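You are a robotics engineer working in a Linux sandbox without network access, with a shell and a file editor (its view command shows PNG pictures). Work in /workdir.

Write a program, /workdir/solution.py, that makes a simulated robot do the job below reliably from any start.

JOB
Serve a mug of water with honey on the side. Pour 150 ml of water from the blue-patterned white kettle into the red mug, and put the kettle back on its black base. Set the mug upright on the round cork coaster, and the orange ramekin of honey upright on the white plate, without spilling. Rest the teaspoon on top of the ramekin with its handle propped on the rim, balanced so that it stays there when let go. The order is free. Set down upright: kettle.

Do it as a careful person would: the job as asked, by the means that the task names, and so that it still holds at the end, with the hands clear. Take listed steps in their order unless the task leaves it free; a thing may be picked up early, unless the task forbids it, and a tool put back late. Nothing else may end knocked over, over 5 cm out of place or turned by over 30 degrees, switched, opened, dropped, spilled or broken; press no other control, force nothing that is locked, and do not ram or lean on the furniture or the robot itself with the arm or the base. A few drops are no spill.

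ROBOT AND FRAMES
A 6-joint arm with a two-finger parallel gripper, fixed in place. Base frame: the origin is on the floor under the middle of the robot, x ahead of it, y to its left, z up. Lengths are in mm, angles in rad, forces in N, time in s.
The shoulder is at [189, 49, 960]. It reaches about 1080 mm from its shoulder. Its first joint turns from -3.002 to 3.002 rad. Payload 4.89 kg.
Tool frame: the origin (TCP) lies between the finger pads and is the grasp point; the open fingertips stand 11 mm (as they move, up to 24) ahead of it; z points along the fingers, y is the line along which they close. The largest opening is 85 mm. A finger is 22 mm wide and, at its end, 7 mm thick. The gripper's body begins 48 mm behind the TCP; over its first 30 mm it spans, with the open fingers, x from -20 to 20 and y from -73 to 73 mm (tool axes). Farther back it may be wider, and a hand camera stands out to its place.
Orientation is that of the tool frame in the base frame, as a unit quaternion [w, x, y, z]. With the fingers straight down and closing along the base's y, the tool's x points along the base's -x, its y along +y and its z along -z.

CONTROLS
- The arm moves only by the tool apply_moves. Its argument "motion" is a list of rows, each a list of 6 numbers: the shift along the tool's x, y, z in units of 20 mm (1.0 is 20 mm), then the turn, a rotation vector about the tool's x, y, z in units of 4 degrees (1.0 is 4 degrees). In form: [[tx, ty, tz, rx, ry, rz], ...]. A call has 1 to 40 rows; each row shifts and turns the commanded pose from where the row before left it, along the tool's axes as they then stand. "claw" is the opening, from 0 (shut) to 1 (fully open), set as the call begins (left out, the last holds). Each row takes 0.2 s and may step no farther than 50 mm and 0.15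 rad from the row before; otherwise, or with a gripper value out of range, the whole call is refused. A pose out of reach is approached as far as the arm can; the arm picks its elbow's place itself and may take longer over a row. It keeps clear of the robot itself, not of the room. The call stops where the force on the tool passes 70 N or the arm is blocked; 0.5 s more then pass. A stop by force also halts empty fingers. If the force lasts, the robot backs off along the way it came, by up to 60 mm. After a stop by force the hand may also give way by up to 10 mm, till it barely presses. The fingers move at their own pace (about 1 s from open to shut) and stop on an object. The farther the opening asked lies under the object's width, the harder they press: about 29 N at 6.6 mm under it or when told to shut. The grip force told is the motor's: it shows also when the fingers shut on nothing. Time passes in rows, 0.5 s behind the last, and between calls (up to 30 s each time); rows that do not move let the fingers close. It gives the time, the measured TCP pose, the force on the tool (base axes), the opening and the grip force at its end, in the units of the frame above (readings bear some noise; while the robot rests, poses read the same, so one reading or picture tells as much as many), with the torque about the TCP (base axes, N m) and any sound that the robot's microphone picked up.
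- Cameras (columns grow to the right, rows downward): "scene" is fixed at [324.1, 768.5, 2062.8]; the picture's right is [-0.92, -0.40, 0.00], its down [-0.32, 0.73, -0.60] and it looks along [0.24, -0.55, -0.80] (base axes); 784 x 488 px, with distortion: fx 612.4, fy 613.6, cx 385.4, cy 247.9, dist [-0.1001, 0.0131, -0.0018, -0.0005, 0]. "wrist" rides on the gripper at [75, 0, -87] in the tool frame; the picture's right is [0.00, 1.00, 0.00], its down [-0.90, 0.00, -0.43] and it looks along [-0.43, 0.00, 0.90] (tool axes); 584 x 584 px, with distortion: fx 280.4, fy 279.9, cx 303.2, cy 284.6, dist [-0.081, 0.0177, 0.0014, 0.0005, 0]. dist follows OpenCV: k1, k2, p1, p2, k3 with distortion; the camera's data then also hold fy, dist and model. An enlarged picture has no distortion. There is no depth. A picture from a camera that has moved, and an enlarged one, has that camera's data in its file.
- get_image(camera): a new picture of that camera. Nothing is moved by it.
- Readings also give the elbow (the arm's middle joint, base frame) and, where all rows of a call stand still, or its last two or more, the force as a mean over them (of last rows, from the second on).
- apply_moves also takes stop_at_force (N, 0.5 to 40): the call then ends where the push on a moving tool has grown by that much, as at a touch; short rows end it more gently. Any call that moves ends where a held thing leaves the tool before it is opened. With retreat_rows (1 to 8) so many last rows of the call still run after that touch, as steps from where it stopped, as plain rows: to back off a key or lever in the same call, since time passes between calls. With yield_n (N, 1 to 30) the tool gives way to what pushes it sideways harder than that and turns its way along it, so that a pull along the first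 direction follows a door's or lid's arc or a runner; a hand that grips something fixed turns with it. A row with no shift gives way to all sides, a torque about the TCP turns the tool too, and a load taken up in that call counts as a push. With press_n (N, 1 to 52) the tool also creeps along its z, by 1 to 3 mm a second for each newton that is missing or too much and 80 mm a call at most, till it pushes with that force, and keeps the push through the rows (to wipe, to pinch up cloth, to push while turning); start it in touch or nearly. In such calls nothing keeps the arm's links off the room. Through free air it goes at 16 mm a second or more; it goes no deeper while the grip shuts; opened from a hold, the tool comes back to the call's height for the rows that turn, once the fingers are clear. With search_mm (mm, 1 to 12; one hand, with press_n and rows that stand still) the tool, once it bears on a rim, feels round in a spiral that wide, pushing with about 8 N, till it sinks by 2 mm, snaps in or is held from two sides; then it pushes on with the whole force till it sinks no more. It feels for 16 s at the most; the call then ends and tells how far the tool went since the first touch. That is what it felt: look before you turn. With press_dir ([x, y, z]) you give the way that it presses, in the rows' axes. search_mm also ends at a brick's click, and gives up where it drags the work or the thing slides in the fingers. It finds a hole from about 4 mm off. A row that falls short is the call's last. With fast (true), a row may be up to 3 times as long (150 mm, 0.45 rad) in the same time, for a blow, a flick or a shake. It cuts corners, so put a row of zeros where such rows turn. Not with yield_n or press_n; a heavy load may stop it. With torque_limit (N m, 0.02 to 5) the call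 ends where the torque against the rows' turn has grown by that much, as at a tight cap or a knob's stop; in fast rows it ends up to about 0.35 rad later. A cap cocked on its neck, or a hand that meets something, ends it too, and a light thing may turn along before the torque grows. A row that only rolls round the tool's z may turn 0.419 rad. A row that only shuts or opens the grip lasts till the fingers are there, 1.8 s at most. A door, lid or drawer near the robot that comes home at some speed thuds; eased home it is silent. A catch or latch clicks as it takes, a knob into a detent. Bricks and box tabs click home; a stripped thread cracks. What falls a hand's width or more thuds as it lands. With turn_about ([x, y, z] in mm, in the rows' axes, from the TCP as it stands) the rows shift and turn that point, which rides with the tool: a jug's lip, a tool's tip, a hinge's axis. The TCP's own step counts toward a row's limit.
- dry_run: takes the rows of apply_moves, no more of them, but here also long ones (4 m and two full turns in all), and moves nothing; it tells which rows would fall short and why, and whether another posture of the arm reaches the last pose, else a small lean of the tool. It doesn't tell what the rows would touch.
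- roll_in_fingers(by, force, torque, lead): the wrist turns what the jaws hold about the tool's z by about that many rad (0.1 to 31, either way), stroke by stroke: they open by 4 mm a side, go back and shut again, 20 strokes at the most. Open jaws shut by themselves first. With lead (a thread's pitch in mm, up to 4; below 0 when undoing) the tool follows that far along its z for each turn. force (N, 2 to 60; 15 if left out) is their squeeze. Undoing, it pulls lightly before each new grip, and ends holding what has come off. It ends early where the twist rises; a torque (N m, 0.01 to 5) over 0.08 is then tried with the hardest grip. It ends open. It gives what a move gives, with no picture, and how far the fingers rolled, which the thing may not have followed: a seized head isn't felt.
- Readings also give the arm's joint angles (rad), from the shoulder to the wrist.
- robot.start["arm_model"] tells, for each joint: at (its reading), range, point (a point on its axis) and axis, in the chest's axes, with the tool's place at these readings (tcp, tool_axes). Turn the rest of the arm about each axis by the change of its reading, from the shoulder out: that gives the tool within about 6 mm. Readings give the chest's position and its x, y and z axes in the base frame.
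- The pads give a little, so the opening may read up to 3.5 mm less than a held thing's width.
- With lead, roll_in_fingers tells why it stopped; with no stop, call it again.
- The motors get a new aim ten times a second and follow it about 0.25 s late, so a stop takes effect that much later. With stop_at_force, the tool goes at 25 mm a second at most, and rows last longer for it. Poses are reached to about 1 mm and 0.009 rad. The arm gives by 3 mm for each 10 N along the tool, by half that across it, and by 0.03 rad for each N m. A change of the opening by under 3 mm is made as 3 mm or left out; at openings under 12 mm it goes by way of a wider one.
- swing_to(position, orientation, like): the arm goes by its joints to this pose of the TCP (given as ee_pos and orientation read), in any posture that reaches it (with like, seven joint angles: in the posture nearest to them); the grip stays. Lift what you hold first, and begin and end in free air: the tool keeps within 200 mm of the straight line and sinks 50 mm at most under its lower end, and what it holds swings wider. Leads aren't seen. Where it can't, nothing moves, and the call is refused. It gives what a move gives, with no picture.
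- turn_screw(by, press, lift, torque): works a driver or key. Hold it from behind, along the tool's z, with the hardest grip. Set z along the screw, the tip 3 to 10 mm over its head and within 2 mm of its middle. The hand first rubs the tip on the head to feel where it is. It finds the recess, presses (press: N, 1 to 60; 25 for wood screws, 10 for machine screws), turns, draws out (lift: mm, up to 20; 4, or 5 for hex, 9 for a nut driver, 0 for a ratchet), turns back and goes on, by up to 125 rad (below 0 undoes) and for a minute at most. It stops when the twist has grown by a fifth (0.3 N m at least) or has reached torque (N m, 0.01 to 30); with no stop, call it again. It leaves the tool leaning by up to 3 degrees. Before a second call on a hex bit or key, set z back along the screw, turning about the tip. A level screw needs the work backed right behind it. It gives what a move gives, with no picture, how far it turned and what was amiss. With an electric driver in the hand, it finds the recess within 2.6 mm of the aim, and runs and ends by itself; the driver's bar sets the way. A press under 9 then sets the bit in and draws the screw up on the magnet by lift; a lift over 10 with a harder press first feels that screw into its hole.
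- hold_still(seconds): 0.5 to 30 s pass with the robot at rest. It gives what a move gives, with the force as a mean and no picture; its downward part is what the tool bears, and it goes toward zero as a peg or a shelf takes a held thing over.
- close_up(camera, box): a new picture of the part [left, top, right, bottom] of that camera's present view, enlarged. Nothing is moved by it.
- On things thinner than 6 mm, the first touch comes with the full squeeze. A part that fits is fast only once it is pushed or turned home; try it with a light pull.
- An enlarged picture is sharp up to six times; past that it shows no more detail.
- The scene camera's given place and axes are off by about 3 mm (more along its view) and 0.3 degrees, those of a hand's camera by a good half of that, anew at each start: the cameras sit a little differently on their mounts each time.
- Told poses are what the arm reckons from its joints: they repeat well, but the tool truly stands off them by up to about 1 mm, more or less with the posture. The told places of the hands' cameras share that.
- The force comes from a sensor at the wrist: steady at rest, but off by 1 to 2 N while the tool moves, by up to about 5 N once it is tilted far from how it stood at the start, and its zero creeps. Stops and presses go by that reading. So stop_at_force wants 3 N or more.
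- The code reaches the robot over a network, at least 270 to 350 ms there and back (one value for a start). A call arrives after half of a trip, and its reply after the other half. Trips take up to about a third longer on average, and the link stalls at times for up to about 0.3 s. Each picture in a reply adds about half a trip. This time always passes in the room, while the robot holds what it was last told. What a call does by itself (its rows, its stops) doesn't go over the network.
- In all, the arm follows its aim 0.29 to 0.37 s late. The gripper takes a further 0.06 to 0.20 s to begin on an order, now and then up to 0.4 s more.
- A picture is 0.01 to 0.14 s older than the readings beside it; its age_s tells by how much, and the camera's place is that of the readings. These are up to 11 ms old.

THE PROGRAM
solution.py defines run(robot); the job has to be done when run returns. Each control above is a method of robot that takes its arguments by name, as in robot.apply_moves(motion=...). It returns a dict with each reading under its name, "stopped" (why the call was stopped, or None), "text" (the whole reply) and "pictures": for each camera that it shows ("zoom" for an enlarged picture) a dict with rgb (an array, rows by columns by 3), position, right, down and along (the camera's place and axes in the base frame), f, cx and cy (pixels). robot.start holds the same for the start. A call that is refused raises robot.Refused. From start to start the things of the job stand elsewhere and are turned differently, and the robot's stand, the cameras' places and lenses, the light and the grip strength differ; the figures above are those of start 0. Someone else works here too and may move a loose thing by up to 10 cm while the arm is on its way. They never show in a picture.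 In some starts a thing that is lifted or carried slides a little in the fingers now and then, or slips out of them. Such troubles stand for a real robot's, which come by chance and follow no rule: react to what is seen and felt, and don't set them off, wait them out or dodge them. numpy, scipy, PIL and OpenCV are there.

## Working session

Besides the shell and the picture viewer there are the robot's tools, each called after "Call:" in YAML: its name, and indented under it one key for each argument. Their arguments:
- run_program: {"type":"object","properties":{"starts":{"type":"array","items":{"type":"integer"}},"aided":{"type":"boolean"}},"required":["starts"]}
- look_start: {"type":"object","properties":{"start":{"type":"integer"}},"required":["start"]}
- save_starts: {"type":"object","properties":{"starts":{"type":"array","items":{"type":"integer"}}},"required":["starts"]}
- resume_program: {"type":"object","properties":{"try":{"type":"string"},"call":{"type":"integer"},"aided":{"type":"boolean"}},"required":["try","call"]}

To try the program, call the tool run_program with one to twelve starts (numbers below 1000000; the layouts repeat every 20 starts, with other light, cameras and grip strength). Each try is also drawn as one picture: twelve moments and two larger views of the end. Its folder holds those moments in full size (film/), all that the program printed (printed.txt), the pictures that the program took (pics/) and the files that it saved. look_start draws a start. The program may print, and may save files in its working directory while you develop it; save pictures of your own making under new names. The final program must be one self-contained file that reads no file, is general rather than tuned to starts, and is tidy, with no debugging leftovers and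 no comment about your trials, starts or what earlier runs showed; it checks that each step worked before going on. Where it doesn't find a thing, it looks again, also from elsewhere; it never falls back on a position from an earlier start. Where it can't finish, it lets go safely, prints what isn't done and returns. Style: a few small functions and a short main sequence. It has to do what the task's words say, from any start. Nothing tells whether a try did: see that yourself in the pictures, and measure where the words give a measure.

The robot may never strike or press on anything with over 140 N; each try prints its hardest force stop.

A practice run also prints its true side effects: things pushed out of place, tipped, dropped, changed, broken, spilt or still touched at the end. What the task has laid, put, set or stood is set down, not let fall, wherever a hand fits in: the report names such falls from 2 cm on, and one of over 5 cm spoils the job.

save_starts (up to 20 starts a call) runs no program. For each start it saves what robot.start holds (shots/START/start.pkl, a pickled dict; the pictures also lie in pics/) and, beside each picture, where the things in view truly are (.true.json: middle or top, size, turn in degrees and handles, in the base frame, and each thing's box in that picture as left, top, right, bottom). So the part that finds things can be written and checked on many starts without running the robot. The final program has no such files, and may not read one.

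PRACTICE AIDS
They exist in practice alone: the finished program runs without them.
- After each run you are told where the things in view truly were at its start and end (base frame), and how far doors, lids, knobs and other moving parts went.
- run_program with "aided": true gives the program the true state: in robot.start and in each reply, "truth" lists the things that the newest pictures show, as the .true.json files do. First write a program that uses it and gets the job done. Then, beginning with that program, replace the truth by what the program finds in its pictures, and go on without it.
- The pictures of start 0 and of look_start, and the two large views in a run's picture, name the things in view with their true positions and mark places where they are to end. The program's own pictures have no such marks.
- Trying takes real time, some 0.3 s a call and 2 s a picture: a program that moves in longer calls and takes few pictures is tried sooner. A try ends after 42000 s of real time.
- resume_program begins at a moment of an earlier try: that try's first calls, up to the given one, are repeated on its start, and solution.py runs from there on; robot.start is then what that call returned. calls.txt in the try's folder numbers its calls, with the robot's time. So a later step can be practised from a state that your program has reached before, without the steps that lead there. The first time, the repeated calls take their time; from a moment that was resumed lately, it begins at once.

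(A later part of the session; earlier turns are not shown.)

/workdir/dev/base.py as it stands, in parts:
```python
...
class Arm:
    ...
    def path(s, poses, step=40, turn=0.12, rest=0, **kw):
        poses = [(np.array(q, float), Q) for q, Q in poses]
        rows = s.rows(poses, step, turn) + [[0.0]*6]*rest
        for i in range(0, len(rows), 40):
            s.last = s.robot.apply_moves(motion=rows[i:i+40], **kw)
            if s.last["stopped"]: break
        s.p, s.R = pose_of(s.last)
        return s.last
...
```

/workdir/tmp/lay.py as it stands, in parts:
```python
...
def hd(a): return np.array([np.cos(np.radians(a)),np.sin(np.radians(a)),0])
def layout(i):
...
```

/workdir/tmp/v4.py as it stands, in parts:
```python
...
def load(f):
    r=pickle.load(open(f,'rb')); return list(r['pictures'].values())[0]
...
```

```bash
cd /workdir && cat dev/log.py dev/g0.py dev/build.py dev/state.py dev/show.sh; ls dev runs tmp
```

```text
# ======== development wrapper ========
import pickle as _pk, sys as _sys, traceback as _tb
np.set_printoptions(suppress=True, precision=1, linewidth=220)
_L = {"calls": [], "t": 0.0, "truth": {}, "states": {}, "views": [], "arm": None}
_NAME = {'mug': 'mug', 'ramekin': 'ramekin', 'coaster': 'cork coaster', 'plate': 'side plate', 'spoon': 'teaspoon', 'kettle': 'ceramic kettle'}
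def _p(*a): print("%3d %5.1f" % (len(_L["calls"]), _L["t"]), *a)
def _truth(r):
    t = r.get("truth")
    if t is not None and r.get("pictures"):
        t = t["things"] if isinstance(t, dict) else t
        _L["truth"] = {x["name"]: x for x in t}
class _Robot:
    def __init__(s, robot): s.r = robot; s.start = robot.start; s.Refused = robot.Refused; _truth(s.start)
    def __getattr__(s, name):
        def call(**kw):
            a = _L["arm"]
            if a is not None: _L["states"][len(_L["calls"])] = {k: (dict(v) if k == "things" else v) for k, v in a.__dict__.items() if k != "robot"}
            r = getattr(s.r, name)(**kw); _L["t"] = r.get("time", _L["t"]); _truth(r)
            _L["calls"].append((name, kw, {k: ({c: {x: y for x, y in p.items() if x != "rgb"} for c, p in v.items()} if k == "pictures" else v) for k, v in r.items()}))
            snd = [l for l in r["text"].split("\n") if "sound" in l or "hear" in l]
            if r.get("stopped") or snd or "stop_at_force" in kw or kw.get("claw") == 0:
                _p("   ", name, "STOP" if r.get("stopped") else "", str(r.get("stopped"))[:150], r.get("ee_pos"), "F", r.get("force"), "gap", r.get("finger_gap"), r.get("finger_force"), snd)
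            return r
        return call
def _tr(name, pose):
    t = _L["truth"].get(_NAME.get(name))
    if t is None or pose is None: return "" if t is None else "truth %s" % t["centre"]
    if name == "kettle": return "err c %s h %s tilt %s" % (put(pose, [-6.5, 0, 89]) - t["centre"], put(pose, [-125.6, 0, 115]) - t["handles"][0], t["tilt"])
    c = np.array(t["centre"], float); c[2] = t["foot_top_z"][0]; yaw = t["yaw"] + 90 * (name == "spoon")
    if name == "mug": c[:2] -= 19.5 * np.array([np.cos(np.radians(yaw)), np.sin(np.radians(yaw))])
    return "err %s" % (pose[:3, 3] - c) + (" dyaw %.1f" % ((bearing(pose[:, 0]) - yaw + 180) % 360 - 180) if name in ("mug", "spoon") else "") + " tilt %s" % t["tilt"]
def _wrap(name, show, owner=None):
    f = getattr(owner, name) if owner else globals()[name]
    def g(*a, **k):
        out = f(*a, **k); show(out, *a, **k); return out
    setattr(owner, name, g) if owner else globals().__setitem__(name, g)
def _enter(name):
    f = globals()[name]
    def g(*a, **k):
        _p("==", name, [x if isinstance(x, str) else round(float(x), 1) for x in a[1:] if isinstance(x, (str, float, int))]); return f(*a, **k)
    globals()[name] = g
_wrap("best_circle", lambda o, *a: _L.__setitem__("score", o[1])); _wrap("best_spoon", lambda o, *a: _L.__setitem__("score", o[1]))
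def _spot(o, view, name, near, reach):
    _L["views"].append((len(_L["calls"]), name, near, reach, view.grey, o, _L["score"]))
    _p("spot", name, reach, "score %.2f" % _L["score"], None if o is None else o[:3, 3], _tr(name, o))
_wrap("spot", _spot)
def _kettle(o, view, guesses, *more):
    a = _L["arm"]
    if o is None: return _p("kettle None", len(coloured_rays(view)[0]), _tr("kettle", None))
    h = inv(o) @ a.pose; rays, _, pale = coloured_rays(view)
    _p("kettle", o[:3, 3], "tilt %.1f beta %.1f" % (tilt_of(o), bearing(o[:, 1]) - 90), "tcp", h[:3, 3], "phi %.1f psi %.1f lean %.1f" % (np.degrees(np.arctan2(h[2, 0], -h[2, 1])), bearing(h[:, 2]) + 90, -np.degrees(np.arcsin(h[2, 2]))),
       "gap", _L["gap"], "agree %.2f" % (np.sum(off_pattern(o, view.eye, rays) < .7) / (len(rays) + np.sum(off_pattern(o, view.eye, pale[norm(np.cross(pale, put(o, [0, 0, 90]) - view.eye), axis=1) < 140]) < -.3))), _tr("kettle", o))
_wrap("best_kettle", _kettle)
_wrap("note", lambda o, a, r: _L.update(gap=r["finger_gap"], arm=a if hasattr(a, "in_hand") else _L["arm"]), Arm)
_wrap("water_in", lambda o, v, m: _p("WATER %.1f" % o, "view %.1f" % np.degrees(np.arcsin((v.eye[2] - m[2, 3] - 93) / norm(v.eye - put(m, [0, 0, 93]))))))
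_wrap("weigh", lambda o, a, s: _p("      load %.1f" % o[0]), Arm)
_wrap("let_run", lambda o, a, n: _p("run %.1f of %.1f" % (o, n)))
_wrap("spot_kettle", lambda o, a: _p("spot_kettle", None if o is None else (o[:3, 3], round(bearing(o[:, 0]), 1))))
_wrap("lies_on", lambda o, a, n, s: _p("lies_on", n, s, o))
for _n in ("serve", "pick_up", "carry_to", "set_down", "bring_mug", "take_kettle", "measure", "pour", "right_kettle", "return_kettle"): _enter(_n)
_run = run
def run(robot):
    try: globals().get("_main", _run)(_Robot(robot))
    except Exception: print(_tb.format_exc())
    _L.pop("arm"); _pk.dump(_L, open("log.pkl", "wb"))
def _grip(kettle, x, z, phi, depth, askew=5, lean=0):
    return kettle @ shift(x, 0, z) @ spin("z", askew) @ spin("x", -lean) @ spin("y", phi) @ spin("x", 90) @ spin("z", 180) @ shift(0, 0, -depth)
def _see(arm, tag):
    _p("--", tag, "hand lean %.1f" % -np.degrees(np.arcsin(arm.pose[2, 2])), [c[2] for c in _L["calls"] if "force" in c[2]][-1]["force"], [c[2] for c in _L["calls"] if "force" in c[2]][-1]["ft_torque"])
    return track(arm)
def _lean(arm, d):
    axis = np.cross([0, 0, 1], arm.pose[:3, 2]); goal = arm.pose.copy()
    goal[:3, :3] = Rotation.from_rotvec(axis / norm(axis) * np.radians(d)).as_matrix() @ goal[:3, :3]
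    arm.move(goal, turn=8); _see(arm, "lean %d" % d)
def _level(arm, kettle):
    hand = kettle @ inv(arm.in_hand); axis = np.cross([0, 0, 1], hand[:3, 2])
    hand[:3, :3] = Rotation.from_rotvec(axis / norm(axis) * np.arcsin(hand[2, 2])).as_matrix() @ hand[:3, :3]
    return shift(*(put(kettle, [0, 0, 90]) - put(hand @ arm.in_hand, [0, 0, 90]))) @ hand
def _trial(robot, x, z, phi, gap, depth, leans):
    arm = _restore(robot); kettle = arm.things["kettle"]
    grip = _grip(kettle, x, z, phi, depth)
    arm.move(grip @ shift(0, 0, -45), gap=gap); arm.move(grip, touch=8)
    arm.grip(0); arm.in_hand = inv(arm.pose) @ kettle; _see(arm, "shut")
    arm.move(raised(arm.pose, 45), speed=20); k = _see(arm, "lifted")
    for d in leans: _lean(arm, d)
    def at(t): return _level(arm, shift(760, 160, 1090) @ spin("z", 90) @ spin("y", t) @ shift(0, 0, -90))
    arm.move(_level(arm, shift(-20, 20, 70) @ standing(k) @ shift(0, 0, 90) @ spin("y", 30) @ shift(0, 0, -90)), speed=70, turn=15); _see(arm, "tilt 30")
    arm.move(at(45), speed=120, turn=18); _see(arm, "out")
    for t in (52, 58, 62, 64, 66, 68, 70, 72, 74, 76, 78, 80, 82):
        arm.move(_level(arm, pouring(arm, 90, t) @ arm.in_hand), speed=70, turn=15); _see(arm, "tilt %d" % t)
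    for t in (62, 48):
        arm.move(_level(arm, pouring(arm, 90, t) @ arm.in_hand), speed=70, turn=15); _see(arm, "tilt %d" % t)
    for t in (35, 30, 20, 20, 10, 0, 0):
        arm.move(at(t), speed=70, turn=15); _see(arm, "tilt %d" % t)
    for d in (4, -8, 4): _lean(arm, d)
import sys,glob
src=''.join(open(f).read() for f in sorted(glob.glob('/workdir/src/*.py')))
for extra in sys.argv[1:]: src+='\n\n'+open(extra).read()
open('/workdir/solution.py','w').write(src); print(len(src.split('\n')),'lines')
"""python3 dev/state.py run call > dev/_state.py : the Arm's state after that call, as source."""
import sys,pickle,base64
L=pickle.load(open(f'/workdir/{sys.argv[1]}/log.pkl','rb')); s=L['states'][int(sys.argv[2])]
import numpy as np
def lit(v):
    if isinstance(v,np.ndarray): return 'np.array(%r)'%v.tolist()
    if isinstance(v,dict): return '{'+', '.join('%r: %s'%(k,lit(x)) for k,x in v.items())+'}'
    if isinstance(v,np.generic): return repr(v.item())
    return repr(v)
print('''def _restore(robot):
    arm = Arm.__new__(Arm); arm.__dict__.update(%s); arm.robot = robot; arm.note(robot.hold_still(seconds=0.5)); return arm'''%lit(s))
#!/bin/bash
# compact print of the last run
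d=${1:-$(ls -d runs/* | tail -1)}
sed -E 's/kettle \[[^]]*\] //; s/ +/ /g; s/\[ /[/g' $d/printed.txt | cut -c1-${2:-170}
dev:
_state.py
base.py
build.py
e1.py
e2.py
e3.py
e4.py
e5.py
e6.py
e7.py
e8.py
f1.py
g0.py
g1.py
kin.py
log.py
mock.py
mont.py
show.sh
state.py
t1.py
t2.py
t3.py

runs:
002_start0
003_start0
004_start0
005_start0
006_start0
007_start0
008_start0
008_start6
008_start8
008_start9
009_start0
010_start0
011_start0
012_start0
013_start0
014_start0
014_start8

tmp:
a.png
b.png
chk.py
g1.py
g2.py
g3.py
g4.py
g5.py
g6.py
g7.py
g8.py
gp.py
k1.py
k2.py
k3.py
lay.py
m.png
m0.png
m1.png
m2.png
m3.png
o.png
p1.py
r1.py
v1.py
v2.py
v3.py
v4.py
```

```bash
cd /workdir && cat runs/013_start0/printed.txt | cut -c1-220; nproc; free -g
```

```text
  3 104.7     apply_moves  None [934.9, -108.4, 1047.3] F [2.0, 2.1, -0.2] gap 54.0 0.1 []
  4 108.2     apply_moves  None [934.8, -108.0, 1046.4] F [1.0, 2.2, -1.6] gap 35.9 28.7 []
  4 108.2 -- shut hand lean -0.0 [1.0, 2.2, -1.6] [-0.91, 0.99, -0.36]
  5 108.2 kettle [1030.2  -35.9  930.3] tilt 0.8 beta 37.7 tcp [-120.8    2.4  114.8] phi 56.5 psi 4.1 lean -0.6 gap 35.9 agree 0.93 err c [-1.6  0.  -0.6] h [-1.5 -1.8  0.7] tilt 0
  6 112.6 -- lifted hand lean 0.0 [2.7, 2.1, -15.2] [-1.16, 1.25, -0.44]
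  7 112.6 kettle [1026.9  -32.1  977.7] tilt 1.7 beta 39.2 tcp [-120.7    2.3  114.6] phi 55.5 psi 2.7 lean -1.7 gap 36.6 agree 0.87 err c [-0.7 -0.5 -0.3] h [-1.6 -1.4  0.2] tilt 1
  8 116.9 -- tilt 30 hand lean -0.1 [2.0, 1.5, -14.6] [-0.83, 0.91, -0.3]
  9 116.9 kettle [ 975.3  -37.3 1014.7] tilt 28.4 beta 39.2 tcp [-120.4    1.5  114.5] phi 55.8 psi 2.4 lean -1.3 gap 36.6 agree 0.92 err c [-0.5 -1.1  1.1] h [-2.1 -1.5  1.6] tilt 29
 10 122.9 -- out hand lean 0.5 [0.4, 2.9, -15.4] [-0.88, -0.25, -0.38]
 11 122.9 kettle [ 755.9  111.6 1029.3] tilt 40.2 beta -269.3 tcp [-122.     1.1  112.3] phi 61.3 psi 1.6 lean -1.7 gap 31.4 agree 0.86 err c [-0.8  0.1  1.5] h [-0.7 -1.   1.2] tilt 41
 12 126.3 -- tilt 52 hand lean 0.4 [0.8, 2.5, -15.5] [-0.77, -0.24, -0.34]
 13 126.3 kettle [ 699.5   89.4 1100.9] tilt 46.8 beta 89.4 tcp [-122.3    2.6  109.9] phi 66.5 psi 1.8 lean -2.3 gap 26.6 agree 0.98 err c [-0.1 -0.1  0.5] h [-0.5 -0.6  1.2] tilt 47
 14 129.0 -- tilt 58 hand lean 0.2 [0.7, 2.6, -15.0] [-0.56, -0.13, -0.3]
 15 129.0 kettle [ 697.5   85.2 1083.6] tilt 54.1 beta 89.8 tcp [-122.5    3.1  107.7] phi 70.0 psi 1.3 lean -2.8 gap 23.7 agree 0.94 err c [-1.5 -0.5 -0. ] h [-0.1 -0.2  1.7] tilt 53
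 16 131.6 -- tilt 62 hand lean -0.2 [0.5, 2.2, -15.0] [-0.37, -0.12, -0.28]
 17 131.6 kettle [ 698.6   77.6 1071.4] tilt 61.3 beta 89.6 tcp [-122.4    2.5  106.7] phi 70.5 psi 1.1 lean -3.4 gap 22.9 agree 0.92 err c [-1.4 -2.5 -0.1] h [0.4 1.1 1.8] tilt 59
 18 133.9 -- tilt 64 hand lean -0.2 [0.8, 2.4, -15.3] [-0.37, -0.2, -0.32]
 19 133.9 kettle [ 701.1   86.5 1071.7] tilt 60.1 beta -268.6 tcp [-123.1    3.1  107.4] phi 74.7 psi 0.6 lean -2.1 gap 21.8 agree 0.94 err c [-1.4  0.4  0.6] h [-0.  -0.3  1.9] tilt 60
 20 136.4 -- tilt 66 hand lean 0.1 [0.7, 2.6, -15.3] [-0.31, -0.19, -0.32]
 21 136.4 kettle [ 700.8   88.1 1075.2] tilt 62.4 beta 89.8 tcp [-123.9    2.5  106. ] phi 78.3 psi 1.4 lean -1.9 gap 20.7 agree 0.91 err c [-0.2  1.   1.2] h [-0.9  0.8  1.8] tilt 62
 22 138.9 -- tilt 68 hand lean -0.0 [0.5, 2.2, -15.2] [-0.28, -0.2, -0.29]
 23 138.9 kettle [ 700.8   91.  1077.1] tilt 64.1 beta 89.5 tcp [-125.     1.5  105.5] phi 82.4 psi 2.0 lean -2.1 gap 19.6 agree 0.93 err c [0.7 0.2 0.9] h [-0.4  0.5  2.3] tilt 64
 24 141.3 -- tilt 70 hand lean 0.2 [1.0, 2.3, -15.3] [-0.18, -0.15, -0.32]
 25 141.3 kettle [ 700.5   85.1 1082.3] tilt 68.4 beta 89.5 tcp [-124.6    2.   104.9] phi 83.5 psi 2.7 lean -2.5 gap 19.2 agree 0.94 err c [2.3 0.5 0.1] h [-0.7  0.8  1.4] tilt 68
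 26 143.8 -- tilt 72 hand lean 0.0 [0.6, 2.5, -15.4] [-0.05, -0.2, -0.31]
 27 143.8 kettle [ 700.3   84.9 1088.8] tilt 71.1 beta -269.3 tcp [-124.5    2.1  105. ] phi 84.3 psi 1.9 lean -1.9 gap 19.2 agree 0.94 err c [0.6 1.  0.7] h [-0.6  1.1  1.8] tilt 71
 28 146.2 -- tilt 74 hand lean -0.2 [0.9, 2.4, -15.0] [0.05, -0.15, -0.28]
 29 146.2 kettle [ 700.2   86.  1094.7] tilt 74.1 beta 89.5 tcp [-124.6    1.8  105. ] phi 84.4 psi 2.0 lean -2.1 gap 19.2 agree 0.94 err c [1.  0.8 0.3] h [-1.5  1.2  1.9] tilt 74
 30 148.7 -- tilt 76 hand lean 0.2 [1.1, 2.3, -14.4] [0.07, -0.15, -0.3]
 31 148.7 kettle [ 700.1   86.7 1101.5] tilt 76.5 beta 89.6 tcp [-124.2    1.7  105. ] phi 83.8 psi 2.5 lean -2.5 gap 19.2 agree 0.94 err c [ 2.  -0.3  0.6] h [-0.5  1.3  1.4] tilt 76
 32 150.9 -- tilt 78 hand lean -0.2 [0.7, 2.6, -14.5] [0.13, -0.15, -0.32]
 33 150.9 kettle [ 697.5   92.3 1106.4] tilt 77.4 beta 89.8 tcp [-124.2    2.7  104.6] phi 84.2 psi 0.9 lean -3.2 gap 19.2 agree 0.94 err c [-1.3  0.7  0.1] h [-0.3  1.2  2. ] tilt 77
 34 153.2 -- tilt 80 hand lean -0.0 [0.8, 2.4, -14.2] [0.2, -0.18, -0.3]
 35 153.2 kettle [ 702.2   94.6 1113.7] tilt 80.1 beta -269.5 tcp [-124.8    2.2  104.7] phi 84.3 psi 1.7 lean -2.5 gap 19.2 agree 0.94 err c [0.  1.1 0.4] h [-0.7  1.2  1.2] tilt 80
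 36 155.4 -- tilt 82 hand lean -0.0 [0.7, 2.2, -14.0] [0.25, -0.16, -0.27]
 37 155.4 kettle [ 701.2   98.5 1119.2] tilt 81.2 beta -269.7 tcp [-124.8    2.1  105. ] phi 84.8 psi 1.7 lean -2.1 gap 19.2 agree 0.94 err c [0.3 1.5 0.2] h [-0.7  1.   1.8] tilt 81
 38 158.9 -- tilt 62 hand lean 0.2 [0.7, 2.5, -13.0] [-0.25, -0.1, -0.3]
 39 158.9 kettle [ 701.    72.  1072.7] tilt 63.0 beta 90.0 tcp [-124.2    2.4  104.8] phi 84.6 psi 2.2 lean -1.9 gap 19.2 agree 0.93 err c [1.3 1.3 1. ] h [-0.5  0.3  1.9] tilt 63
 40 162.1 -- tilt 48 hand lean -0.1 [1.0, 2.6, -13.4] [-0.43, -0.23, -0.32]
 41 162.1 kettle [ 701.4   48.7 1109.5] tilt 56.6 beta 89.8 tcp [-123.3    2.4  103.7] phi 75.7 psi 2.1 lean -2.5 gap 19.6 agree 0.91 err c [ 1.1 -0.5  0.8] h [-0.2  0.7  2.6] tilt 56
 42 166.1 -- tilt 35 hand lean -0.1 [0.3, 2.7, -12.7] [-0.83, -0.08, -0.35]
 43 166.1 kettle [ 759.7   94.1 1013.2] tilt 40.1 beta -269.5 tcp [-122.4    2.8  104.2] phi 70.9 psi 1.6 lean -2.4 gap 20.7 agree 0.95 err c [0.2 0.4 0.5] h [ 0.  -1.1  1.1] tilt 40
 44 169.2 -- tilt 30 hand lean 0.1 [0.8, 2.5, -13.1] [-1.03, -0.12, -0.32]
 45 169.2 kettle [ 758.6  114.2 1011.2] tilt 30.5 beta -269.9 tcp [-122.7    3.4  104.5] phi 70.3 psi 1.6 lean -2.2 gap 21.1 agree 0.95 err c [-0.8  0.8  1.2] h [ 1.  -1.7  1. ] tilt 31
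 46 172.1 -- tilt 20 hand lean 0.3 [0.7, 2.7, -13.1] [-1.13, -0.11, -0.3]
 47 172.1 kettle [755.4 110.4 997.9] tilt 27.8 beta 89.3 tcp [-122.3    3.2  102.6] phi 62.5 psi 1.6 lean -3.2 gap 24.1 agree 0.95 err c [-1.7 -0.1 -0.3] h [ 1.6 -0.5  1. ] tilt 27
 48 174.7 -- tilt 20 hand lean -0.4 [0.8, 2.5, -13.3] [-1.24, -0.17, -0.31]
 49 174.7 kettle [ 760.1  123.2 1003. ] tilt 22.5 beta 89.3 tcp [-121.9    2.8  102.3] phi 60.0 psi 2.6 lean -2.8 gap 25.2 agree 0.98 err c [-0.7 -0.8 -0.3] h [ 0.5 -1.   1.2] tilt 22
 50 177.7 -- tilt 10 hand lean 0.2 [0.3, 3.2, -13.3] [-1.35, -0.16, -0.43]
 51 177.7 kettle [757.5 135.6 996.3] tilt 14.1 beta 89.1 tcp [-121.6    2.8  101. ] phi 56.3 psi 3.3 lean -2.8 gap 26.6 agree 0.98 err c [-1.  -0.3  0.1] h [ 0.2 -1.7  1. ] tilt 14
 52 180.8 -- tilt 0 hand lean 0.0 [0.5, 2.5, -13.2] [-1.44, -0.14, -0.31]
 53 180.8 kettle [759.8 154.5 994.3] tilt 4.0 beta 87.9 tcp [-121.3    1.8  100.9] phi 53.8 psi 4.9 lean -2.8 gap 28.1 agree 0.97 err c [-0.3 -1.3 -0.6] h [-0.  -1.8  0.8] tilt 3
 54 183.3 -- tilt 0 hand lean -0.0 [1.0, 2.6, -13.5] [-1.45, -0.2, -0.31]
 55 183.3 kettle [753.  156.4 998. ] tilt 3.7 beta -269.2 tcp [-120.7    2.4  100.1] phi 52.5 psi 4.3 lean -3.6 gap 28.5 agree 0.96 err c [-1.5 -1.9 -1. ] h [ 1.  -2.4  0.7] tilt 3
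 56 186.0 -- lean 4 hand lean 3.9 [0.9, 2.3, -13.2] [-1.45, 0.04, -0.29]
 57 186.0 kettle [761.7 154.  996.1] tilt 6.3 beta 84.5 tcp [-121.2    2.4   99.2] phi 51.3 psi 10.5 lean -2.0 gap 28.9 agree 0.93 err c [ 0.1 -1.7 -1.1] h [ 0.9 -2.   0.9] tilt 5
 58 189.0 -- lean -8 hand lean -4.3 [0.7, 3.0, -13.1] [-1.41, -0.25, -0.37]
 59 189.0 kettle [747.7 153.6 996.1] tilt 2.9 beta -264.8 tcp [-120.6    1.6  100. ] phi 50.7 psi -0.1 lean -5.3 gap 29.6 agree 0.92 err c [-1.6 -1.5 -0.7] h [ 0.7 -1.7  0.9] tilt 2
 60 191.8 -- lean 4 hand lean -0.1 [0.8, 2.6, -13.4] [-1.43, -0.14, -0.31]
 61 191.8 kettle [758.5 155.  996.3] tilt 3.5 beta 88.2 tcp [-120.8    1.1  100.6] phi 51.5 psi 7.0 lean -2.9 gap 29.6 agree 0.94 err c [ 0.4 -1.   0.4] h [-0.  -1.9  0.3] tilt 4
2
               total        used        free      shared  buff/cache   available
Mem:               3           0           3           0           0           3
Swap:              0           0           0
```

```bash
cd /workdir && cat runs/009_start0/printed.txt | cut -c1-200 | tail -80; cat tmp/lay.py; cat dev/mock.py
```

```text
in 14.7 roll 47.87 pitch 0.1 [2.19, 1.95, -0.27] [-0.03, 0.02, -0.41] 41.4 0.0 []
      tilt 0.1/0 dyaw -0.2 {'phi': 47.7, 's': -117.8, 'z': 1004.7, 'd': -10.6, 'th': 0.1}
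shut 20.0 roll 48.90 pitch 0.3 [5.15, 3.74, 2.28] [-0.45, 0.48, -0.36] 24.4 28.9 []
      tilt 0.1/0 dyaw 0.3 {'phi': 48.9, 's': -115.7, 'z': 1005.8, 'd': -10.0, 'th': 0.1}
up12 25.4 roll 48.98 pitch -0.1 [3.52, 2.56, -11.6] [-0.57, 0.76, -0.43] 25.5 28.8 []
      tilt 3.6/4 dyaw -0.8 {'phi': 45.3, 's': -116.3, 'z': 1005.5, 'd': -10.1, 'th': 3.6}
up30 29.7 roll 47.01 pitch -0.2 [2.91, 2.01, -12.21] [-0.63, 0.94, -0.38] 28.5 28.7 []
      tilt 10.1/10 dyaw -0.0 {'phi': 36.9, 's': -114.0, 'z': 1004.8, 'd': -10.5, 'th': 10.1}
level 34.0 roll 36.89 pitch -0.2 [2.38, 1.56, -14.55] [-0.85, 1.29, -0.36] 33.7 28.5 []
      tilt 11.5/11 dyaw 1.2 {'phi': 25.4, 's': -111.1, 'z': 1002.0, 'd': -10.0, 'th': 11.5}
0 45.2 roll 25.41 pitch -0.2 [1.39, 2.25, -15.06] [-1.46, 0.27, -0.3] 35.5 28.7 []
      tilt 3.5/3 dyaw 3.8 {'phi': 21.9, 's': -110.7, 'z': 1001.0, 'd': -10.0, 'th': 3.5}
30 51.1 roll 51.17 pitch 0.4 [1.36, 2.51, -15.17] [-1.32, 0.26, -0.34] 35.5 28.8 []
      tilt 28.7/29 dyaw 1.5 {'phi': 22.5, 's': -110.7, 'z': 1001.3, 'd': -9.3, 'th': 28.7}
45 55.8 roll 67.31 pitch 0.1 [1.0, 2.06, -15.15] [-1.04, 0.21, -0.29] 35.5 28.7 []
      tilt 45.1/45 dyaw 1.5 {'phi': 22.3, 's': -110.6, 'z': 1001.1, 'd': -8.9, 'th': 45.1}
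55 60.0 roll 77.70 pitch -0.0 [1.31, 2.04, -14.99] [-0.87, 0.12, -0.3] 34.0 28.5 []
      tilt 53.9/54 dyaw 0.7 {'phi': 23.8, 's': -110.1, 'z': 1000.7, 'd': -9.6, 'th': 53.9}
60 64.0 roll 84.39 pitch -0.1 [1.05, 2.04, -15.29] [-0.8, 0.13, -0.3] 31.1 28.4 []
      tilt 57.6/58 dyaw -0.6 {'phi': 26.8, 's': -109.2, 'z': 999.7, 'd': -10.8, 'th': 57.6}
62 67.4 roll 88.78 pitch -0.0 [1.1, 2.12, -15.0] [-0.75, 0.11, -0.3] 29.2 29.1 []
62 69.2 roll 88.78 pitch -0.0 [1.11, 2.11, -14.99] [-0.74, 0.14, -0.3] 29.2 28.9 []
64 72.4 roll 90.88 pitch 0.2 [1.29, 2.43, -15.12] [-0.74, 0.09, -0.37] 28.1 29.1 []
      tilt 60.7/61 dyaw -0.4 {'phi': 30.2, 's': -109.3, 'z': 998.3, 'd': -11.2, 'th': 60.7}
64 74.7 roll 90.88 pitch 0.2 [1.28, 2.44, -15.16] [-0.74, 0.09, -0.37] 28.1 28.8 []
66 78.3 roll 96.28 pitch -0.1 [1.04, 2.46, -15.15] [-0.69, 0.1, -0.35] 25.9 28.9 []
66 80.2 roll 96.28 pitch -0.1 [1.05, 2.45, -15.12] [-0.7, 0.08, -0.34] 25.9 29.0 []
68 83.4 roll 98.23 pitch -0.0 [1.07, 2.21, -15.12] [-0.69, 0.1, -0.3] 25.2 28.7 []
      tilt 63.8/64 dyaw -2.0 {'phi': 34.5, 's': -108.4, 'z': 997.5, 'd': -12.2, 'th': 63.8}
68 85.7 roll 98.23 pitch -0.0 [1.08, 2.22, -15.15] [-0.69, 0.14, -0.29] 25.2 28.8 []
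70 89.3 roll 104.36 pitch -0.1 [1.09, 2.16, -15.19] [-0.64, 0.02, -0.3] 22.9 28.8 []
70 91.2 roll 104.36 pitch -0.1 [1.11, 2.17, -15.19] [-0.64, 0.06, -0.29] 22.9 28.5 []
72 94.4 roll 106.56 pitch 0.2 [1.15, 2.39, -15.37] [-0.58, 0.1, -0.32] 22.6 28.9 []
      tilt 68.6/68 dyaw -1.1 {'phi': 38.0, 's': -108.0, 'z': 996.1, 'd': -11.8, 'th': 68.6}
72 96.7 roll 106.56 pitch 0.2 [1.14, 2.4, -15.34] [-0.58, 0.08, -0.32] 22.6 29.0 []
74 100.6 roll 112.25 pitch 0.2 [1.06, 2.24, -14.97] [-0.47, 0.0, -0.34] 21.8 28.6 []
74 102.4 roll 112.25 pitch 0.2 [1.07, 2.25, -14.86] [-0.46, 0.03, -0.28] 21.8 29.2 []
74 104.8 roll 112.25 pitch 0.2 [1.03, 2.25, -14.77] [-0.46, 0.01, -0.3] 21.8 28.6 []
74 106.6 roll 112.25 pitch 0.2 [1.02, 2.24, -14.75] [-0.46, 0.02, -0.27] 21.8 28.8 []
76 109.5 roll 113.75 pitch -0.0 [1.03, 2.27, -14.67] [-0.43, 0.03, -0.29] 21.8 28.6 []
      tilt 74.8/75 dyaw -0.3 {'phi': 38.9, 's': -108.2, 'z': 995.9, 'd': -11.1, 'th': 74.8}
76 111.8 roll 113.75 pitch -0.0 [1.05, 2.24, -14.63] [-0.42, 0.0, -0.33] 21.8 28.5 []
78 115.0 roll 116.82 pitch 0.1 [1.11, 2.35, -14.23] [-0.35, 0.05, -0.28] 21.5 28.3 []
78 116.9 roll 116.82 pitch 0.1 [1.08, 2.31, -14.08] [-0.34, 0.02, -0.3] 21.5 28.8 []
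78 119.2 roll 116.82 pitch 0.1 [1.04, 2.28, -13.98] [-0.34, 0.04, -0.29] 21.5 29.2 []
60 124.7 roll 99.11 pitch 0.2 [1.06, 2.64, -13.78] [-0.72, 0.12, -0.35] 21.5 28.9 []
      tilt 59.6/60 dyaw -0.9 {'phi': 39.5, 's': -108.4, 'z': 996.4, 'd': -11.1, 'th': 59.6}
45 129.5 roll 84.12 pitch 0.2 [0.94, 2.49, -13.62] [-0.98, 0.15, -0.34] 21.8 28.8 []
      tilt 46.2/46 dyaw 0.1 {'phi': 37.9, 's': -108.2, 'z': 995.3, 'd': -10.9, 'th': 46.2}
30 134.2 roll 67.66 pitch -0.2 [1.22, 2.22, -13.45] [-0.98, 0.17, -0.24] 27.8 29.1 []
      tilt 44.5/44 dyaw 0.5 {'phi': 23.2, 's': -105.4, 'z': 994.1, 'd': -10.9, 'th': 44.5}
0 141.0 roll 23.12 pitch -0.0 [1.25, 2.27, -13.59] [-1.25, 0.3, -0.28] 31.8 29.0 []
      tilt 9.5/10 dyaw 1.4 {'phi': 13.6, 's': -104.2, 'z': 993.6, 'd': -11.2, 'th': 9.5}
import pickle,json,numpy as np,cv2
NAME={'mug':'mug','ramekin':'ramekin','coaster':'cork coaster','plate':'side plate','spoon':'teaspoon','kettle':'ceramic kettle'}
def hd(a): return np.array([np.cos(np.radians(a)),np.sin(np.radians(a)),0])
def layout(i):
    T={}
    for c in ('wrist','scene'):
        T.update({t['name']:t for t in json.load(open(f'shots/{i}/pics/000_{c}.true.json'))['things']})
    out={}
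    for k,n in NAME.items():
        t=T[n]; c=np.array(t['centre']); c[2]=t['foot_top_z'][0]; yaw=t['yaw']
        if k=='mug': c-=19.5*hd(yaw)
        if k=='kettle': yaw+=180; c+=6.5*hd(yaw)
        if k=='spoon': yaw+=90
        out[k]=(c,yaw)
    return out
if __name__=='__main__':
    ims=[]
    for i in range(20):
        L=layout(i); im=np.full((400,360,3),255,np.uint8); px=lambda p:(int(180-p[1]*.3),int(390-p[0]*.28))
        K=L['kettle'][0]; e1,e2=hd(45),hd(-45)
        for a,b in (((230,-900),(230,212)),((230,212),(-900,212)),((-407,-415),(-407,-900)),((-407,-415),(-900,-415)),((-640,-300),(-640,100))):
            cv2.line(im,px(K+a[0]*e1+a[1]*e2),px(K+b[0]*e1+b[1]*e2),(0,0,0))
        for k,(c,y) in L.items():
            r={'mug':40,'ramekin':42,'coaster':48,'plate':85,'spoon':0,'kettle':80}[k]; col={'mug':(0,0,255),'ramekin':(0,140,255),'coaster':(50,100,150),'plate':(150,150,150),'spoon':(0,0,0),'kettle':(255,0,0)}[k]
            cv2.circle(im,px(c),int(r*.29),col,2)
            if k in('mug','kettle'): cv2.line(im,px(c),px(c+hd(y)*(79 if k=='mug' else 125)),col,2)
            if k=='spoon': cv2.line(im,px(c-70*hd(y)),px(c+70*hd(y)),col,2); cv2.circle(im,px(c+50*hd(y)),4,col,-1)
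        cv2.line(im,px(K-280*e1-650*e2),px(K-280*e1-500*e2),(0,160,0),2)
        cv2.circle(im,px((60,0)),8,(0,0,0),-1); cv2.putText(im,str(i),(5,20),0,.7,(0,0,0),2); ims.append(im)
    cv2.imwrite('tmp/m.png',np.vstack([np.hstack(ims[i:i+5]) for i in range(0,20,5)]))
"""Kinematic stand-in for the robot, with perfect sight, to test the planner and the logic."""
import sys,pickle,time,glob,types
sys.path.insert(0,'/workdir/tmp')
from lay import layout
S=types.ModuleType('S'); exec(''.join(open(f).read() for f in sorted(glob.glob('/workdir/src/*.py'))),S.__dict__)
import numpy as np
from scipy.spatial.transform import Rotation
np.set_printoptions(suppress=True,precision=1,linewidth=200)
shift,spin,inv,norm=S.shift,S.spin,S.inv,S.norm
class Refused(Exception): pass
class Mock:
    Refused=Refused
    def __init__(s,i,moves=None):
        s.start=pickle.load(open(f'/workdir/shots/{i}/start.pkl','rb')); s.k=S.Arm(s); s.pose=s.k.pose; s.q=s.k.joints
        s.T={k:shift(*c)@spin('z',y) for k,(c,y) in layout(i).items()}; s.T['base']=S.raised(s.T['kettle'],-16)
        for k,d in (moves or {}).items(): s.T[k]=shift(*d,0)@s.T[k]
        s.t=0; s.gap=85; s.held=None; s.ml=0; s.pics=0; s.calls=0; s.onset=73
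    def reply(s,stopped=None):
        x,y,z,w=Rotation.from_matrix(s.pose[:3,:3]).as_quat(); s.calls+=1
        return {'orientation':[w,x,y,z],'ee_pos':s.pose[:3,3],'joint angles':np.insert(s.q,2,0),'finger_gap':s.gap,'finger_force':29*(s.gap<10 or bool(s.held)),'stopped':stopped,'time':s.t,'mean force':[0,0,-15+s.ml/102]}
    def tick(s,dt):
        s.t+=dt
        if s.held=='kettle':
            s.ml+=max(0,25*(S.tilt_of(s.T['kettle'])-s.onset)-s.ml)*(1-np.exp(-dt/4))
    def floor(s,n):
        z=915
        for k,r in (('coaster',48),('plate',50),('base',20),('ramekin',30)):
            if k!=n and S.apart(s.T[k],s.T[n])<r and (k!='ramekin' or n=='spoon'): z=max(z,s.T[k][2,3]+S.SEAT[k])
        return z
    def apply_moves(s,motion,claw=None,stop_at_force=None):
        assert len(motion)<=40
        if claw is not None:
            s.gap=claw*85
            if claw>0: s.held=None
            else:
                n=min(('mug','ramekin','spoon','kettle'),key=lambda n:abs(norm((inv(s.T[n])@s.pose)[:3,3])-{'mug':97,'ramekin':66,'spoon':30,'kettle':132}[n]))
                s.held=n; s.inh=inv(s.pose)@s.T[n]; s.gap=35 if n=='kettle' else 4
        s.tick(.3)
        for r in motion:
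            assert norm(r[:3])*20<=50 and np.radians(norm(r[3:])*4)<=.15
            d=shift(*np.array(r[:3])*20); d[:3,:3]=Rotation.from_rotvec(np.array(r[3:])*4,degrees=True).as_matrix()
            s.pose=s.pose@d; q=s.k.solve(s.pose,s.q)
            if q is None: print('   MOCK: near a limit',s.q,s.pose[:3,3]); return s.reply('limit')
            s.q=q; s.tick(max(.2,norm(r[:3])*20/25) if stop_at_force else .2)
            if s.held: s.T[s.held]=s.pose@s.inh
            if s.held=='kettle' and 'slip' in sys.argv:
                roll=S.tilt_of(s.T['kettle']); s.phi=getattr(s,'phi',0)
                want=np.clip((roll-50)*.85,0,17)
                if want>s.phi: s.inh=spin('z',want-s.phi)@s.inh; s.phi=want
            if stop_at_force and ((s.held and s.T[s.held][2,3]<s.floor(s.held)) or s.pose[2,3]<938.5): s.tick(.5); return s.reply('touch')
        s.tick(.5); return s.reply()
    def swing_to(s,position,orientation,like):
        s.q=np.array(like)[S.JOINTS]; s.pose=s.k.links(s.q)[0]; s.tick(3.5); return s.reply()
    def hold_still(s,seconds):
        s.tick(.6+seconds/2); r=s.reply(); s.tick(.2+seconds/2); r['time']=s.t; return r
def go(i,moves=None,verbose=False):
    m=Mock(i,moves); log=[]
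    def look(arm,*a,**k): m.pics+=1; m.tick(.4)
    S.Arm.look=look; S.Arm.enlarge=look
    S.scene_guess=lambda v,n: shift(*m.T[n][:2,3]+[9,-8],915)
    def spot(v,n,near,reach):
        if np.abs((m.T[n]-near)[:2,3]).max()>reach: return None
        return shift(*m.T[n][:2,3],near[2,3])@spin('z',S.bearing(m.T[n][:,0]) if n in('mug','spoon') else 0)
    S.spot=spot; S.spot_kettle=lambda arm:m.T['kettle']; S.best_kettle=lambda v,g:m.T['kettle']; S.water_in=lambda v,p:m.ml
    def travel(arm,options,touching=None,**k):
        options=list(options); t0=time.time(); risks={}
        def risk(a,route,then,t): r=RISK(a,route,then,t); risks[id(route[-1]),len(route),round(route[0][2,3])]=r; return r
        S.Arm.risk=risk; mv=[]
        def move(a,*p,**kw): mv.append(p); S.Arm.move=MOVE; return MOVE(a,*p,**kw)
        S.Arm.move=move
        try: out=TRAVEL(arm,options,touching,**k)
        finally: S.Arm.move=MOVE
        p=mv[0]; rank=[j for j,o in enumerate(options) if o[0] is out[0]][0]; r=risks[id(p[-1]),len(p),round(p[0][2,3])]
        f=sys._getframe(1); who=f.f_code.co_name+':'+str(f.f_locals.get('name',arm.held))
        log.append((who,rank,len(p),r,time.time()-t0))
        if verbose: print('  %6.1f %-22s rank %d route %d (z %.0f) risk %.1f  to %s  q %s  %.1fs'%(m.t,who,rank,len(p),p[0][2,3],r,out[0][:3,3],np.round(arm.joints,2),time.time()-t0))
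        return out
    S.Arm.travel=travel
    S.run(m)
    print(i,'time %.0f calls %d pics %d ml %.0f plan %.0fs'%(m.t,m.calls,m.pics,m.ml,sum(l[4] for l in log)),' '.join('%s[r%d,%d,%.0f]'%l[:4] for l in log if l[3]>7.5 or l[2]>1))
TRAVEL,RISK,MOVE=S.Arm.travel,S.Arm.risk,S.Arm.move
if __name__=='__main__':
    ids=[int(a) for a in sys.argv[1:] if a.isdigit()]
    for i in ids or range(20): go(i,verbose='v' in sys.argv)
```

View /workdir/start0/pics/000_scene.png

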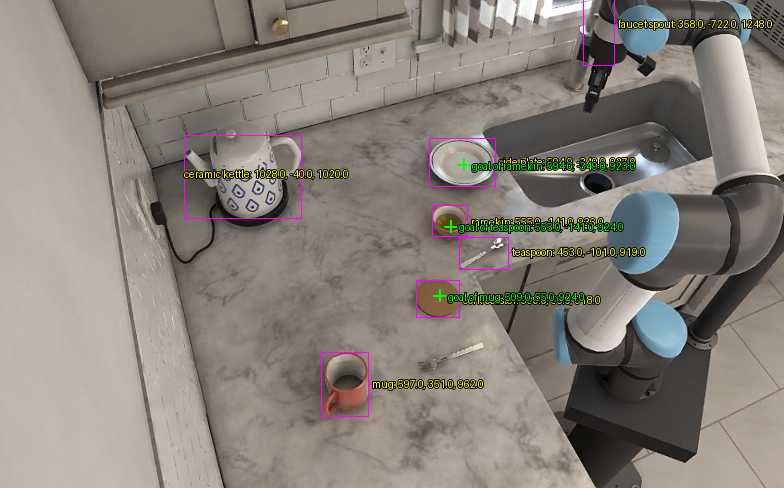

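```bash
cd /workdir && cat > tmp/c1.py <<'E'
import sys,pickle,numpy as np
sys.path.insert(0,'tmp')
from lay import layout,hd
np.set_printoptions(suppress=True,precision=0,linewidth=200)
for i in range(20):
    s=pickle.load(open(f'shots/{i}/start.pkl','rb')); e=np.array(s['pictures']['scene']['position']); K=layout(i)['kettle'][0]
    r=e-K; out=[]
    for x,y in ((0,470),(0,600),(-150,470),(-150,700),(-250,300)):
        site=K+x*hd(45)+y*hd(135); site[2]=1008; d=e-site
        out.append('%4.0f/%4.0f/%4.0f'%(np.degrees(np.arcsin(d[2]/np.linalg.norm(d))),np.degrees(np.arctan2(d[1],d[0])),np.linalg.norm(d)))
    print(i,K[:2],e,'room',np.array([r@hd(45),r@hd(135)]),*out,'f',round(s['pictures']['scene']['f']))
E
python3 tmp/c1.py
```

```text
0 [1033.  -36.] [ 324.  768. 2063.] room [  68. 1070.]   60/ 129/1216   66/ 127/1157   59/ 115/1233   68/ 105/1139   52/ 113/1344 f 612
1 [1069.  -71.] [ 121. -511. 1762.] room [-982.  359.]   37/-129/1242   37/-121/1261   42/-127/1128   40/-113/1173   46/-140/1052 f 598
2 [1069.   -0.] [ 352.  668. 1719.] room [-34. 979.]   54/ 139/ 875   62/ 140/ 806   54/ 122/ 882   67/ 113/ 772   45/ 117/1007 f 546
3 [1033.   35.] [ 208. -413. 1832.] room [-900.  267.]   42/-122/1237   41/-115/1265   47/-120/1133   44/-105/1196   52/-132/1050 f 515
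4 [1104.  -35.] [ 526. -785. 1643.] room [-939. -121.]   30/-103/1279   28/ -97/1344   33/ -98/1173   29/ -89/1304   38/-104/1027 f 518
5 [1104.  -35.] [ 228.  849. 1962.] room [   6. 1245.]   51/ 135/1229   56/ 134/1151   50/ 124/1239   59/ 119/1110   44/ 120/1367 f 612
6 [1069.  -71.] [  15. -927. 1802.] room [-1351.   140.]   30/-121/1601   29/-116/1633   33/-120/1477   31/-110/1545   36/-127/1367 f 612
7 [1104.  -36.] [ 390.  514. 1748.] room [-116.  894.]   59/ 150/ 861   67/ 157/ 805   60/ 130/ 853   75/ 125/ 766   51/ 122/ 958 f 600
8 [1033.  -35.] [ 261. -609. 1804.] room [-951.  140.]   38/-116/1283   37/-109/1323   43/-113/1177   39/-100/1261   48/-122/1073 f 507
9 [1104.  -35.] [ 595.  496. 1898.] room [ 16. 736.]   73/ 132/ 929   81/ 128/ 900   71/ 103/ 943   79/  57/ 906   60/ 104/1026 f 437
10 [1069.   71.] [ 328.  864. 1635.] room [  36. 1085.]   46/ 132/ 879   52/ 131/ 794   44/ 118/ 898   56/ 109/ 759   37/ 115/1045 f 612
11 [1033.  -35.] [ -71.  686. 1889.] room [-271. 1291.]   46/ 153/1234   50/ 156/1152   47/ 143/1210   56/ 147/1068   42/ 136/1326 f 612
12 [1104.  -35.] [ 635.  583. 1892.] room [105. 768.]   70/ 116/ 939   77/ 103/ 906   66/  94/ 968   73/  60/ 923   56/  98/1062 f 515
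13 [1033.  -35.] [ 486. -757. 1661.] room [-897. -123.]   31/-102/1258   30/ -96/1325   34/ -97/1156   30/ -87/1289   40/-102/1012 f 534
14 [1104.   35.] [ 312.  600. 1731.] room [-160.  960.]   55/ 153/ 888   61/ 159/ 823   56/ 136/ 873   70/ 137/ 768   47/ 127/ 983 f 612
15 [1104.   35.] [ 315. -526. 1708.] room [-954.  161.]   35/-117/1223   34/-110/1262   39/-114/1110   36/-101/1195   44/-124/1003 f 554
16 [1104.  -35.] [ 359. -670. 1685.] room [-976.   78.]   33/-113/1251   31/-107/1297   37/-110/1137   33/ -98/1236   42/-118/1017 f 523
17 [1033.  -36.] [ 428.  665. 1664.] room [ 68. 924.]   55/ 126/ 801   63/ 123/ 735   52/ 109/ 827   65/  91/ 726   43/ 108/ 959 f 612
18 [1069.  -71.] [ 366. -523. 1806.] room [-817.  177.]   43/-115/1179   41/-108/1218   48/-111/1080   43/ -97/1164   54/-123/ 987 f 463
19 [1104.   35.] [ 318.  560. 1715.] room [-184.  927.]   55/ 157/ 862   62/ 164/ 801   57/ 139/ 843   72/ 144/ 744   48/ 129/ 948 f 611
```

```bash
cd /workdir && ls runs/013_start0 runs/013_start0/film; cat runs/013_start0/calls.txt | head -20; python3 - <<'E'
import pickle
L=pickle.load(open('/workdir/runs/014_start0/log.pkl','rb'))
for c in L['calls'][-3:]: print(c[0],c[1], c[2]['text'][:900]); print()
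E
```

```text
runs/013_start0:
calls.txt
film
film.png
log.pkl
pics
printed.txt
solution.py

runs/013_start0/film:
00_98s.png
01_105s.png
02_113s.png
03_123s.png
04_132s.png
05_139s.png
06_146s.png
07_155s.png
08_166s.png
09_175s.png
10_186s.png
11_192s.png
1 3.8 s apply_moves
2 4.1 s get_image
3 4.6 s close_up
4 9.4 s apply_moves
5 9.7 s get_image
6 14.9 s apply_moves
7 15.2 s get_image
8 18.4 s apply_moves
9 18.8 s get_image
10 20.8 s apply_moves
11 21.1 s get_image
12 22.6 s apply_moves
13 25.0 s apply_moves
14 27.4 s apply_moves
15 29.4 s apply_moves
16 33.0 s apply_moves
17 33.4 s get_image
18 35.4 s apply_moves
19 39.0 s apply_moves
20 41.3 s apply_movesTraceback (most recent call last):
  File "<stdin>", line 2, in <module>
FileNotFoundError: [Errno 2] No such file or directory: '/workdir/runs/014_start0/log.pkl'
```

```bash
cd /workdir && cat dev/f1.py; ls runs/014_start0; head -60 runs/014_start0/printed.txt | cut -c1-260; python3 -c "import scipy;print(scipy.__version__)"; python3 - <<'E'
import pickle
L=pickle.load(open('/workdir/runs/013_start0/log.pkl','rb'))
for c in L['calls'][:1]+L['calls'][31:35]: print(c[0],{k:v for k,v in c[1].items() if k!='motion'}, len(c[1].get('motion',[])), c[2]['text'][:700], list(c[2])); print()
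E
```

```text
import numpy as np
def run(robot):
    np.set_printoptions(suppress=True, precision=2, linewidth=200)
    def w(): return robot.hold_still(seconds=1)["mean force"]
    robot.apply_moves(motion=[[0,0,1,0,0,0]]*3)
    for name, row, n in (("zero", [0]*6, 3), ("roll .05x10", [0,0,0,0,0,.0125], 10), ("roll .2x5", [0,0,0,0,0,.05], 5), ("roll 1x1", [0,0,0,0,0,.25], 1), ("shift .1x10", [.005,0,0,0,0,0], 10), ("shift .5x5", [.025,0,0,0,0,0], 5), ("shift 4x1", [.2,0,0,0,0,0], 1)):
        out = [w()]; ends = []
        for i in range(9):
            r = robot.apply_moves(motion=[row]*n); ends.append(r["force"]); out.append(w())
        out = np.array(out); print(name, "jump rms", np.sqrt((np.diff(out, axis=0)**2).mean(0)), "z", out[:, 2], "end-mean", np.std(np.array(ends) - out[1:]), r["time"], r["ee_pos"], r["joint angles"][-1])
    print(robot.apply_moves(motion=[[0,0,0,0,0,.05]]*2 + [[0]*6]*6)["text"])
calls.txt
film
film.png
pics
printed.txt
solution.py
zero jump rms [0.03 0.04 0.04] z [0.51 0.48 0.44 0.48 0.56 0.5  0.55 0.55 0.57 0.56] end-mean 0.21191076621895868 32.5 [330.7, -339.0, 1184.3] -1.211
roll .05x10 jump rms [0.11 0.07 0.09] z [0.53 0.4  0.5  0.48 0.43 0.47 0.33 0.23 0.3  0.39] end-mean 0.2234797750950703 77.8 [330.7, -339.0, 1184.3] -1.133
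roll .2x5 jump rms [0.1  0.15 0.09] z [0.36 0.32 0.38 0.4  0.34 0.41 0.19 0.29 0.27 0.24] end-mean 0.1641522261827971 114.2 [330.7, -338.8, 1184.3] -0.977
roll 1x1 jump rms [0.15 0.21 0.15] z [ 0.25  0.24  0.26  0.33 -0.01  0.14  0.13  0.28  0.37  0.22] end-mean 0.1562006026169154 143.3 [330.6, -338.7, 1184.3] -0.82
shift .1x10 jump rms [0.12 0.13 0.1 ] z [ 0.23  0.28  0.19  0.29  0.3   0.15 -0.05 -0.06 -0.09  0.01] end-mean 0.15270402260097315 188.8 [322.4, -335.8, 1184.3] -0.836
shift .5x5 jump rms [0.15 0.23 0.18] z [ 0.    0.15 -0.02  0.06 -0.05 -0.12 -0.11 -0.11  0.21 -0.15] end-mean 0.17668957068705202 225.2 [301.9, -327.5, 1184.2] -0.878
shift 4x1 jump rms [0.15 0.24 0.15] z [-0.15 -0.28 -0.05 -0.2  -0.1  -0.19 -0.25  0.04  0.02 -0.07] end-mean 0.14801938849015228 254.4 [268.0, -313.3, 1184.2] -0.958
time: 258.8
ee_pos: [267.9, -313.3, 1184.2]
orientation: [0.0, 0.2, 0.98, 0.001]
force: [-0.3, 0.0, -0.2]
mean force: [-0.2, -0.12, -0.08]
ft_torque: [0.0, -0.03, -0.01]
finger_gap: 85.1
finger_force: 0.0
joint angles: [-1.349, -0.323, 0.0, 1.731, 1.407, 1.571, -0.949]
elbow: [37.1, 132.9, 1363.0]
joints allow a turn about the tool's z of: [4.014, -2.094]
chest position: [0.0, -0.1, 960.0]
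chest axes: [[1.0, 0.0, 0.0], [0.0, 1.0, 0.0], [0.0, 0.0, 1.0]]
1.16.1
hold_still {'seconds': 0.5} 0 time: 99.8
ee_pos: [888.2, -45.2, 1001.7]
orientation: [-0.082, 0.405, -0.582, 0.701]
force: [1.8, 1.6, 0.3]
mean force: [1.93, 1.87, -0.02]
ft_torque: [0.0, 0.05, -0.3]
finger_gap: 44.8
finger_force: 0.0
joint angles: [0.003, 0.808, 0.0, 1.159, 0.389, -2.421, 1.082]
elbow: [366.9, 8.0, 1253.9]
chest position: [0.0, -0.1, 960.0]
chest axes: [[1.0, 0.0, 0.0], [0.0, 1.0, 0.0], [0.0, 0.0, 1.0]] ['stopped', 'text', 'time', 'ee_pos', 'orientation', 'force', 'mean force', 'ft_torque', 'finger_gap', 'finger_force', 'joint angles', 'elbow', 'chest position', 'chest axes', 'truth', 'pictures']

apply_moves {} 1 time: 150.9
ee_pos: [694.0, 167.4, 1250.3]
orientation: [0.399, 0.561, 0.428, 0.585]
force: [0.7, 2.6, -14.5]
ft_torque: [0.13, -0.15, -0.32]
finger_gap: 19.2
finger_force: 28.8
joint angles: [0.052, 0.021, 0.0, 1.639, 0.093, -1.569, -1.25]
elbow: [67.9, 7.0, 1385.0]
joints allow a turn about the tool's z of: [4.189, -1.745]
chest position: [0.3, 0.0, 960.0]
chest axes: [[1.0, 0.0, -0.0003], [0.0, 1.0, -0.0001], [0.0003, 0.0001, 1.0]] ['stopped', 'text', 'time', 'ee_pos', 'orientation', 'force', 'ft_torque', 'finger_gap', 'finger_force', 'joint angles', 'elbow', "joints allow a turn about the tool's z of", 'chest position', 'chest axes', 'truth', 'pictures']

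get_image {'camera': 'wrist'} 0 taken ['stopped', 'text', 'taken', 'truth', 'pictures']

apply_moves {} 1 time: 153.2
ee_pos: [696.3, 176.2, 1254.6]
orientation: [0.412, 0.551, 0.443, 0.575]
force: [0.8, 2.4, -14.2]
ft_torque: [0.2, -0.18, -0.3]
finger_gap: 19.2
finger_force: 28.4
joint angles: [0.073, 0.033, 0.0, 1.614, 0.077, -1.59, -1.299]
elbow: [74.0, 7.9, 1385.1]
joints allow a turn about the tool's z of: [4.363, -1.745]
chest position: [0.3, 0.0, 960.0]
chest axes: [[1.0, 0.0, -0.0003], [0.0, 1.0, -0.0001], [0.0003, 0.0001, 1.0]] ['stopped', 'text', 'time', 'ee_pos', 'orientation', 'force', 'ft_torque', 'finger_gap', 'finger_force', 'joint angles', 'elbow', "joints allow a turn about the tool's z of", 'chest position', 'chest axes', 'truth', 'pictures']

get_image {'camera': 'wrist'} 0 taken ['stopped', 'text', 'taken', 'truth', 'pictures']
```

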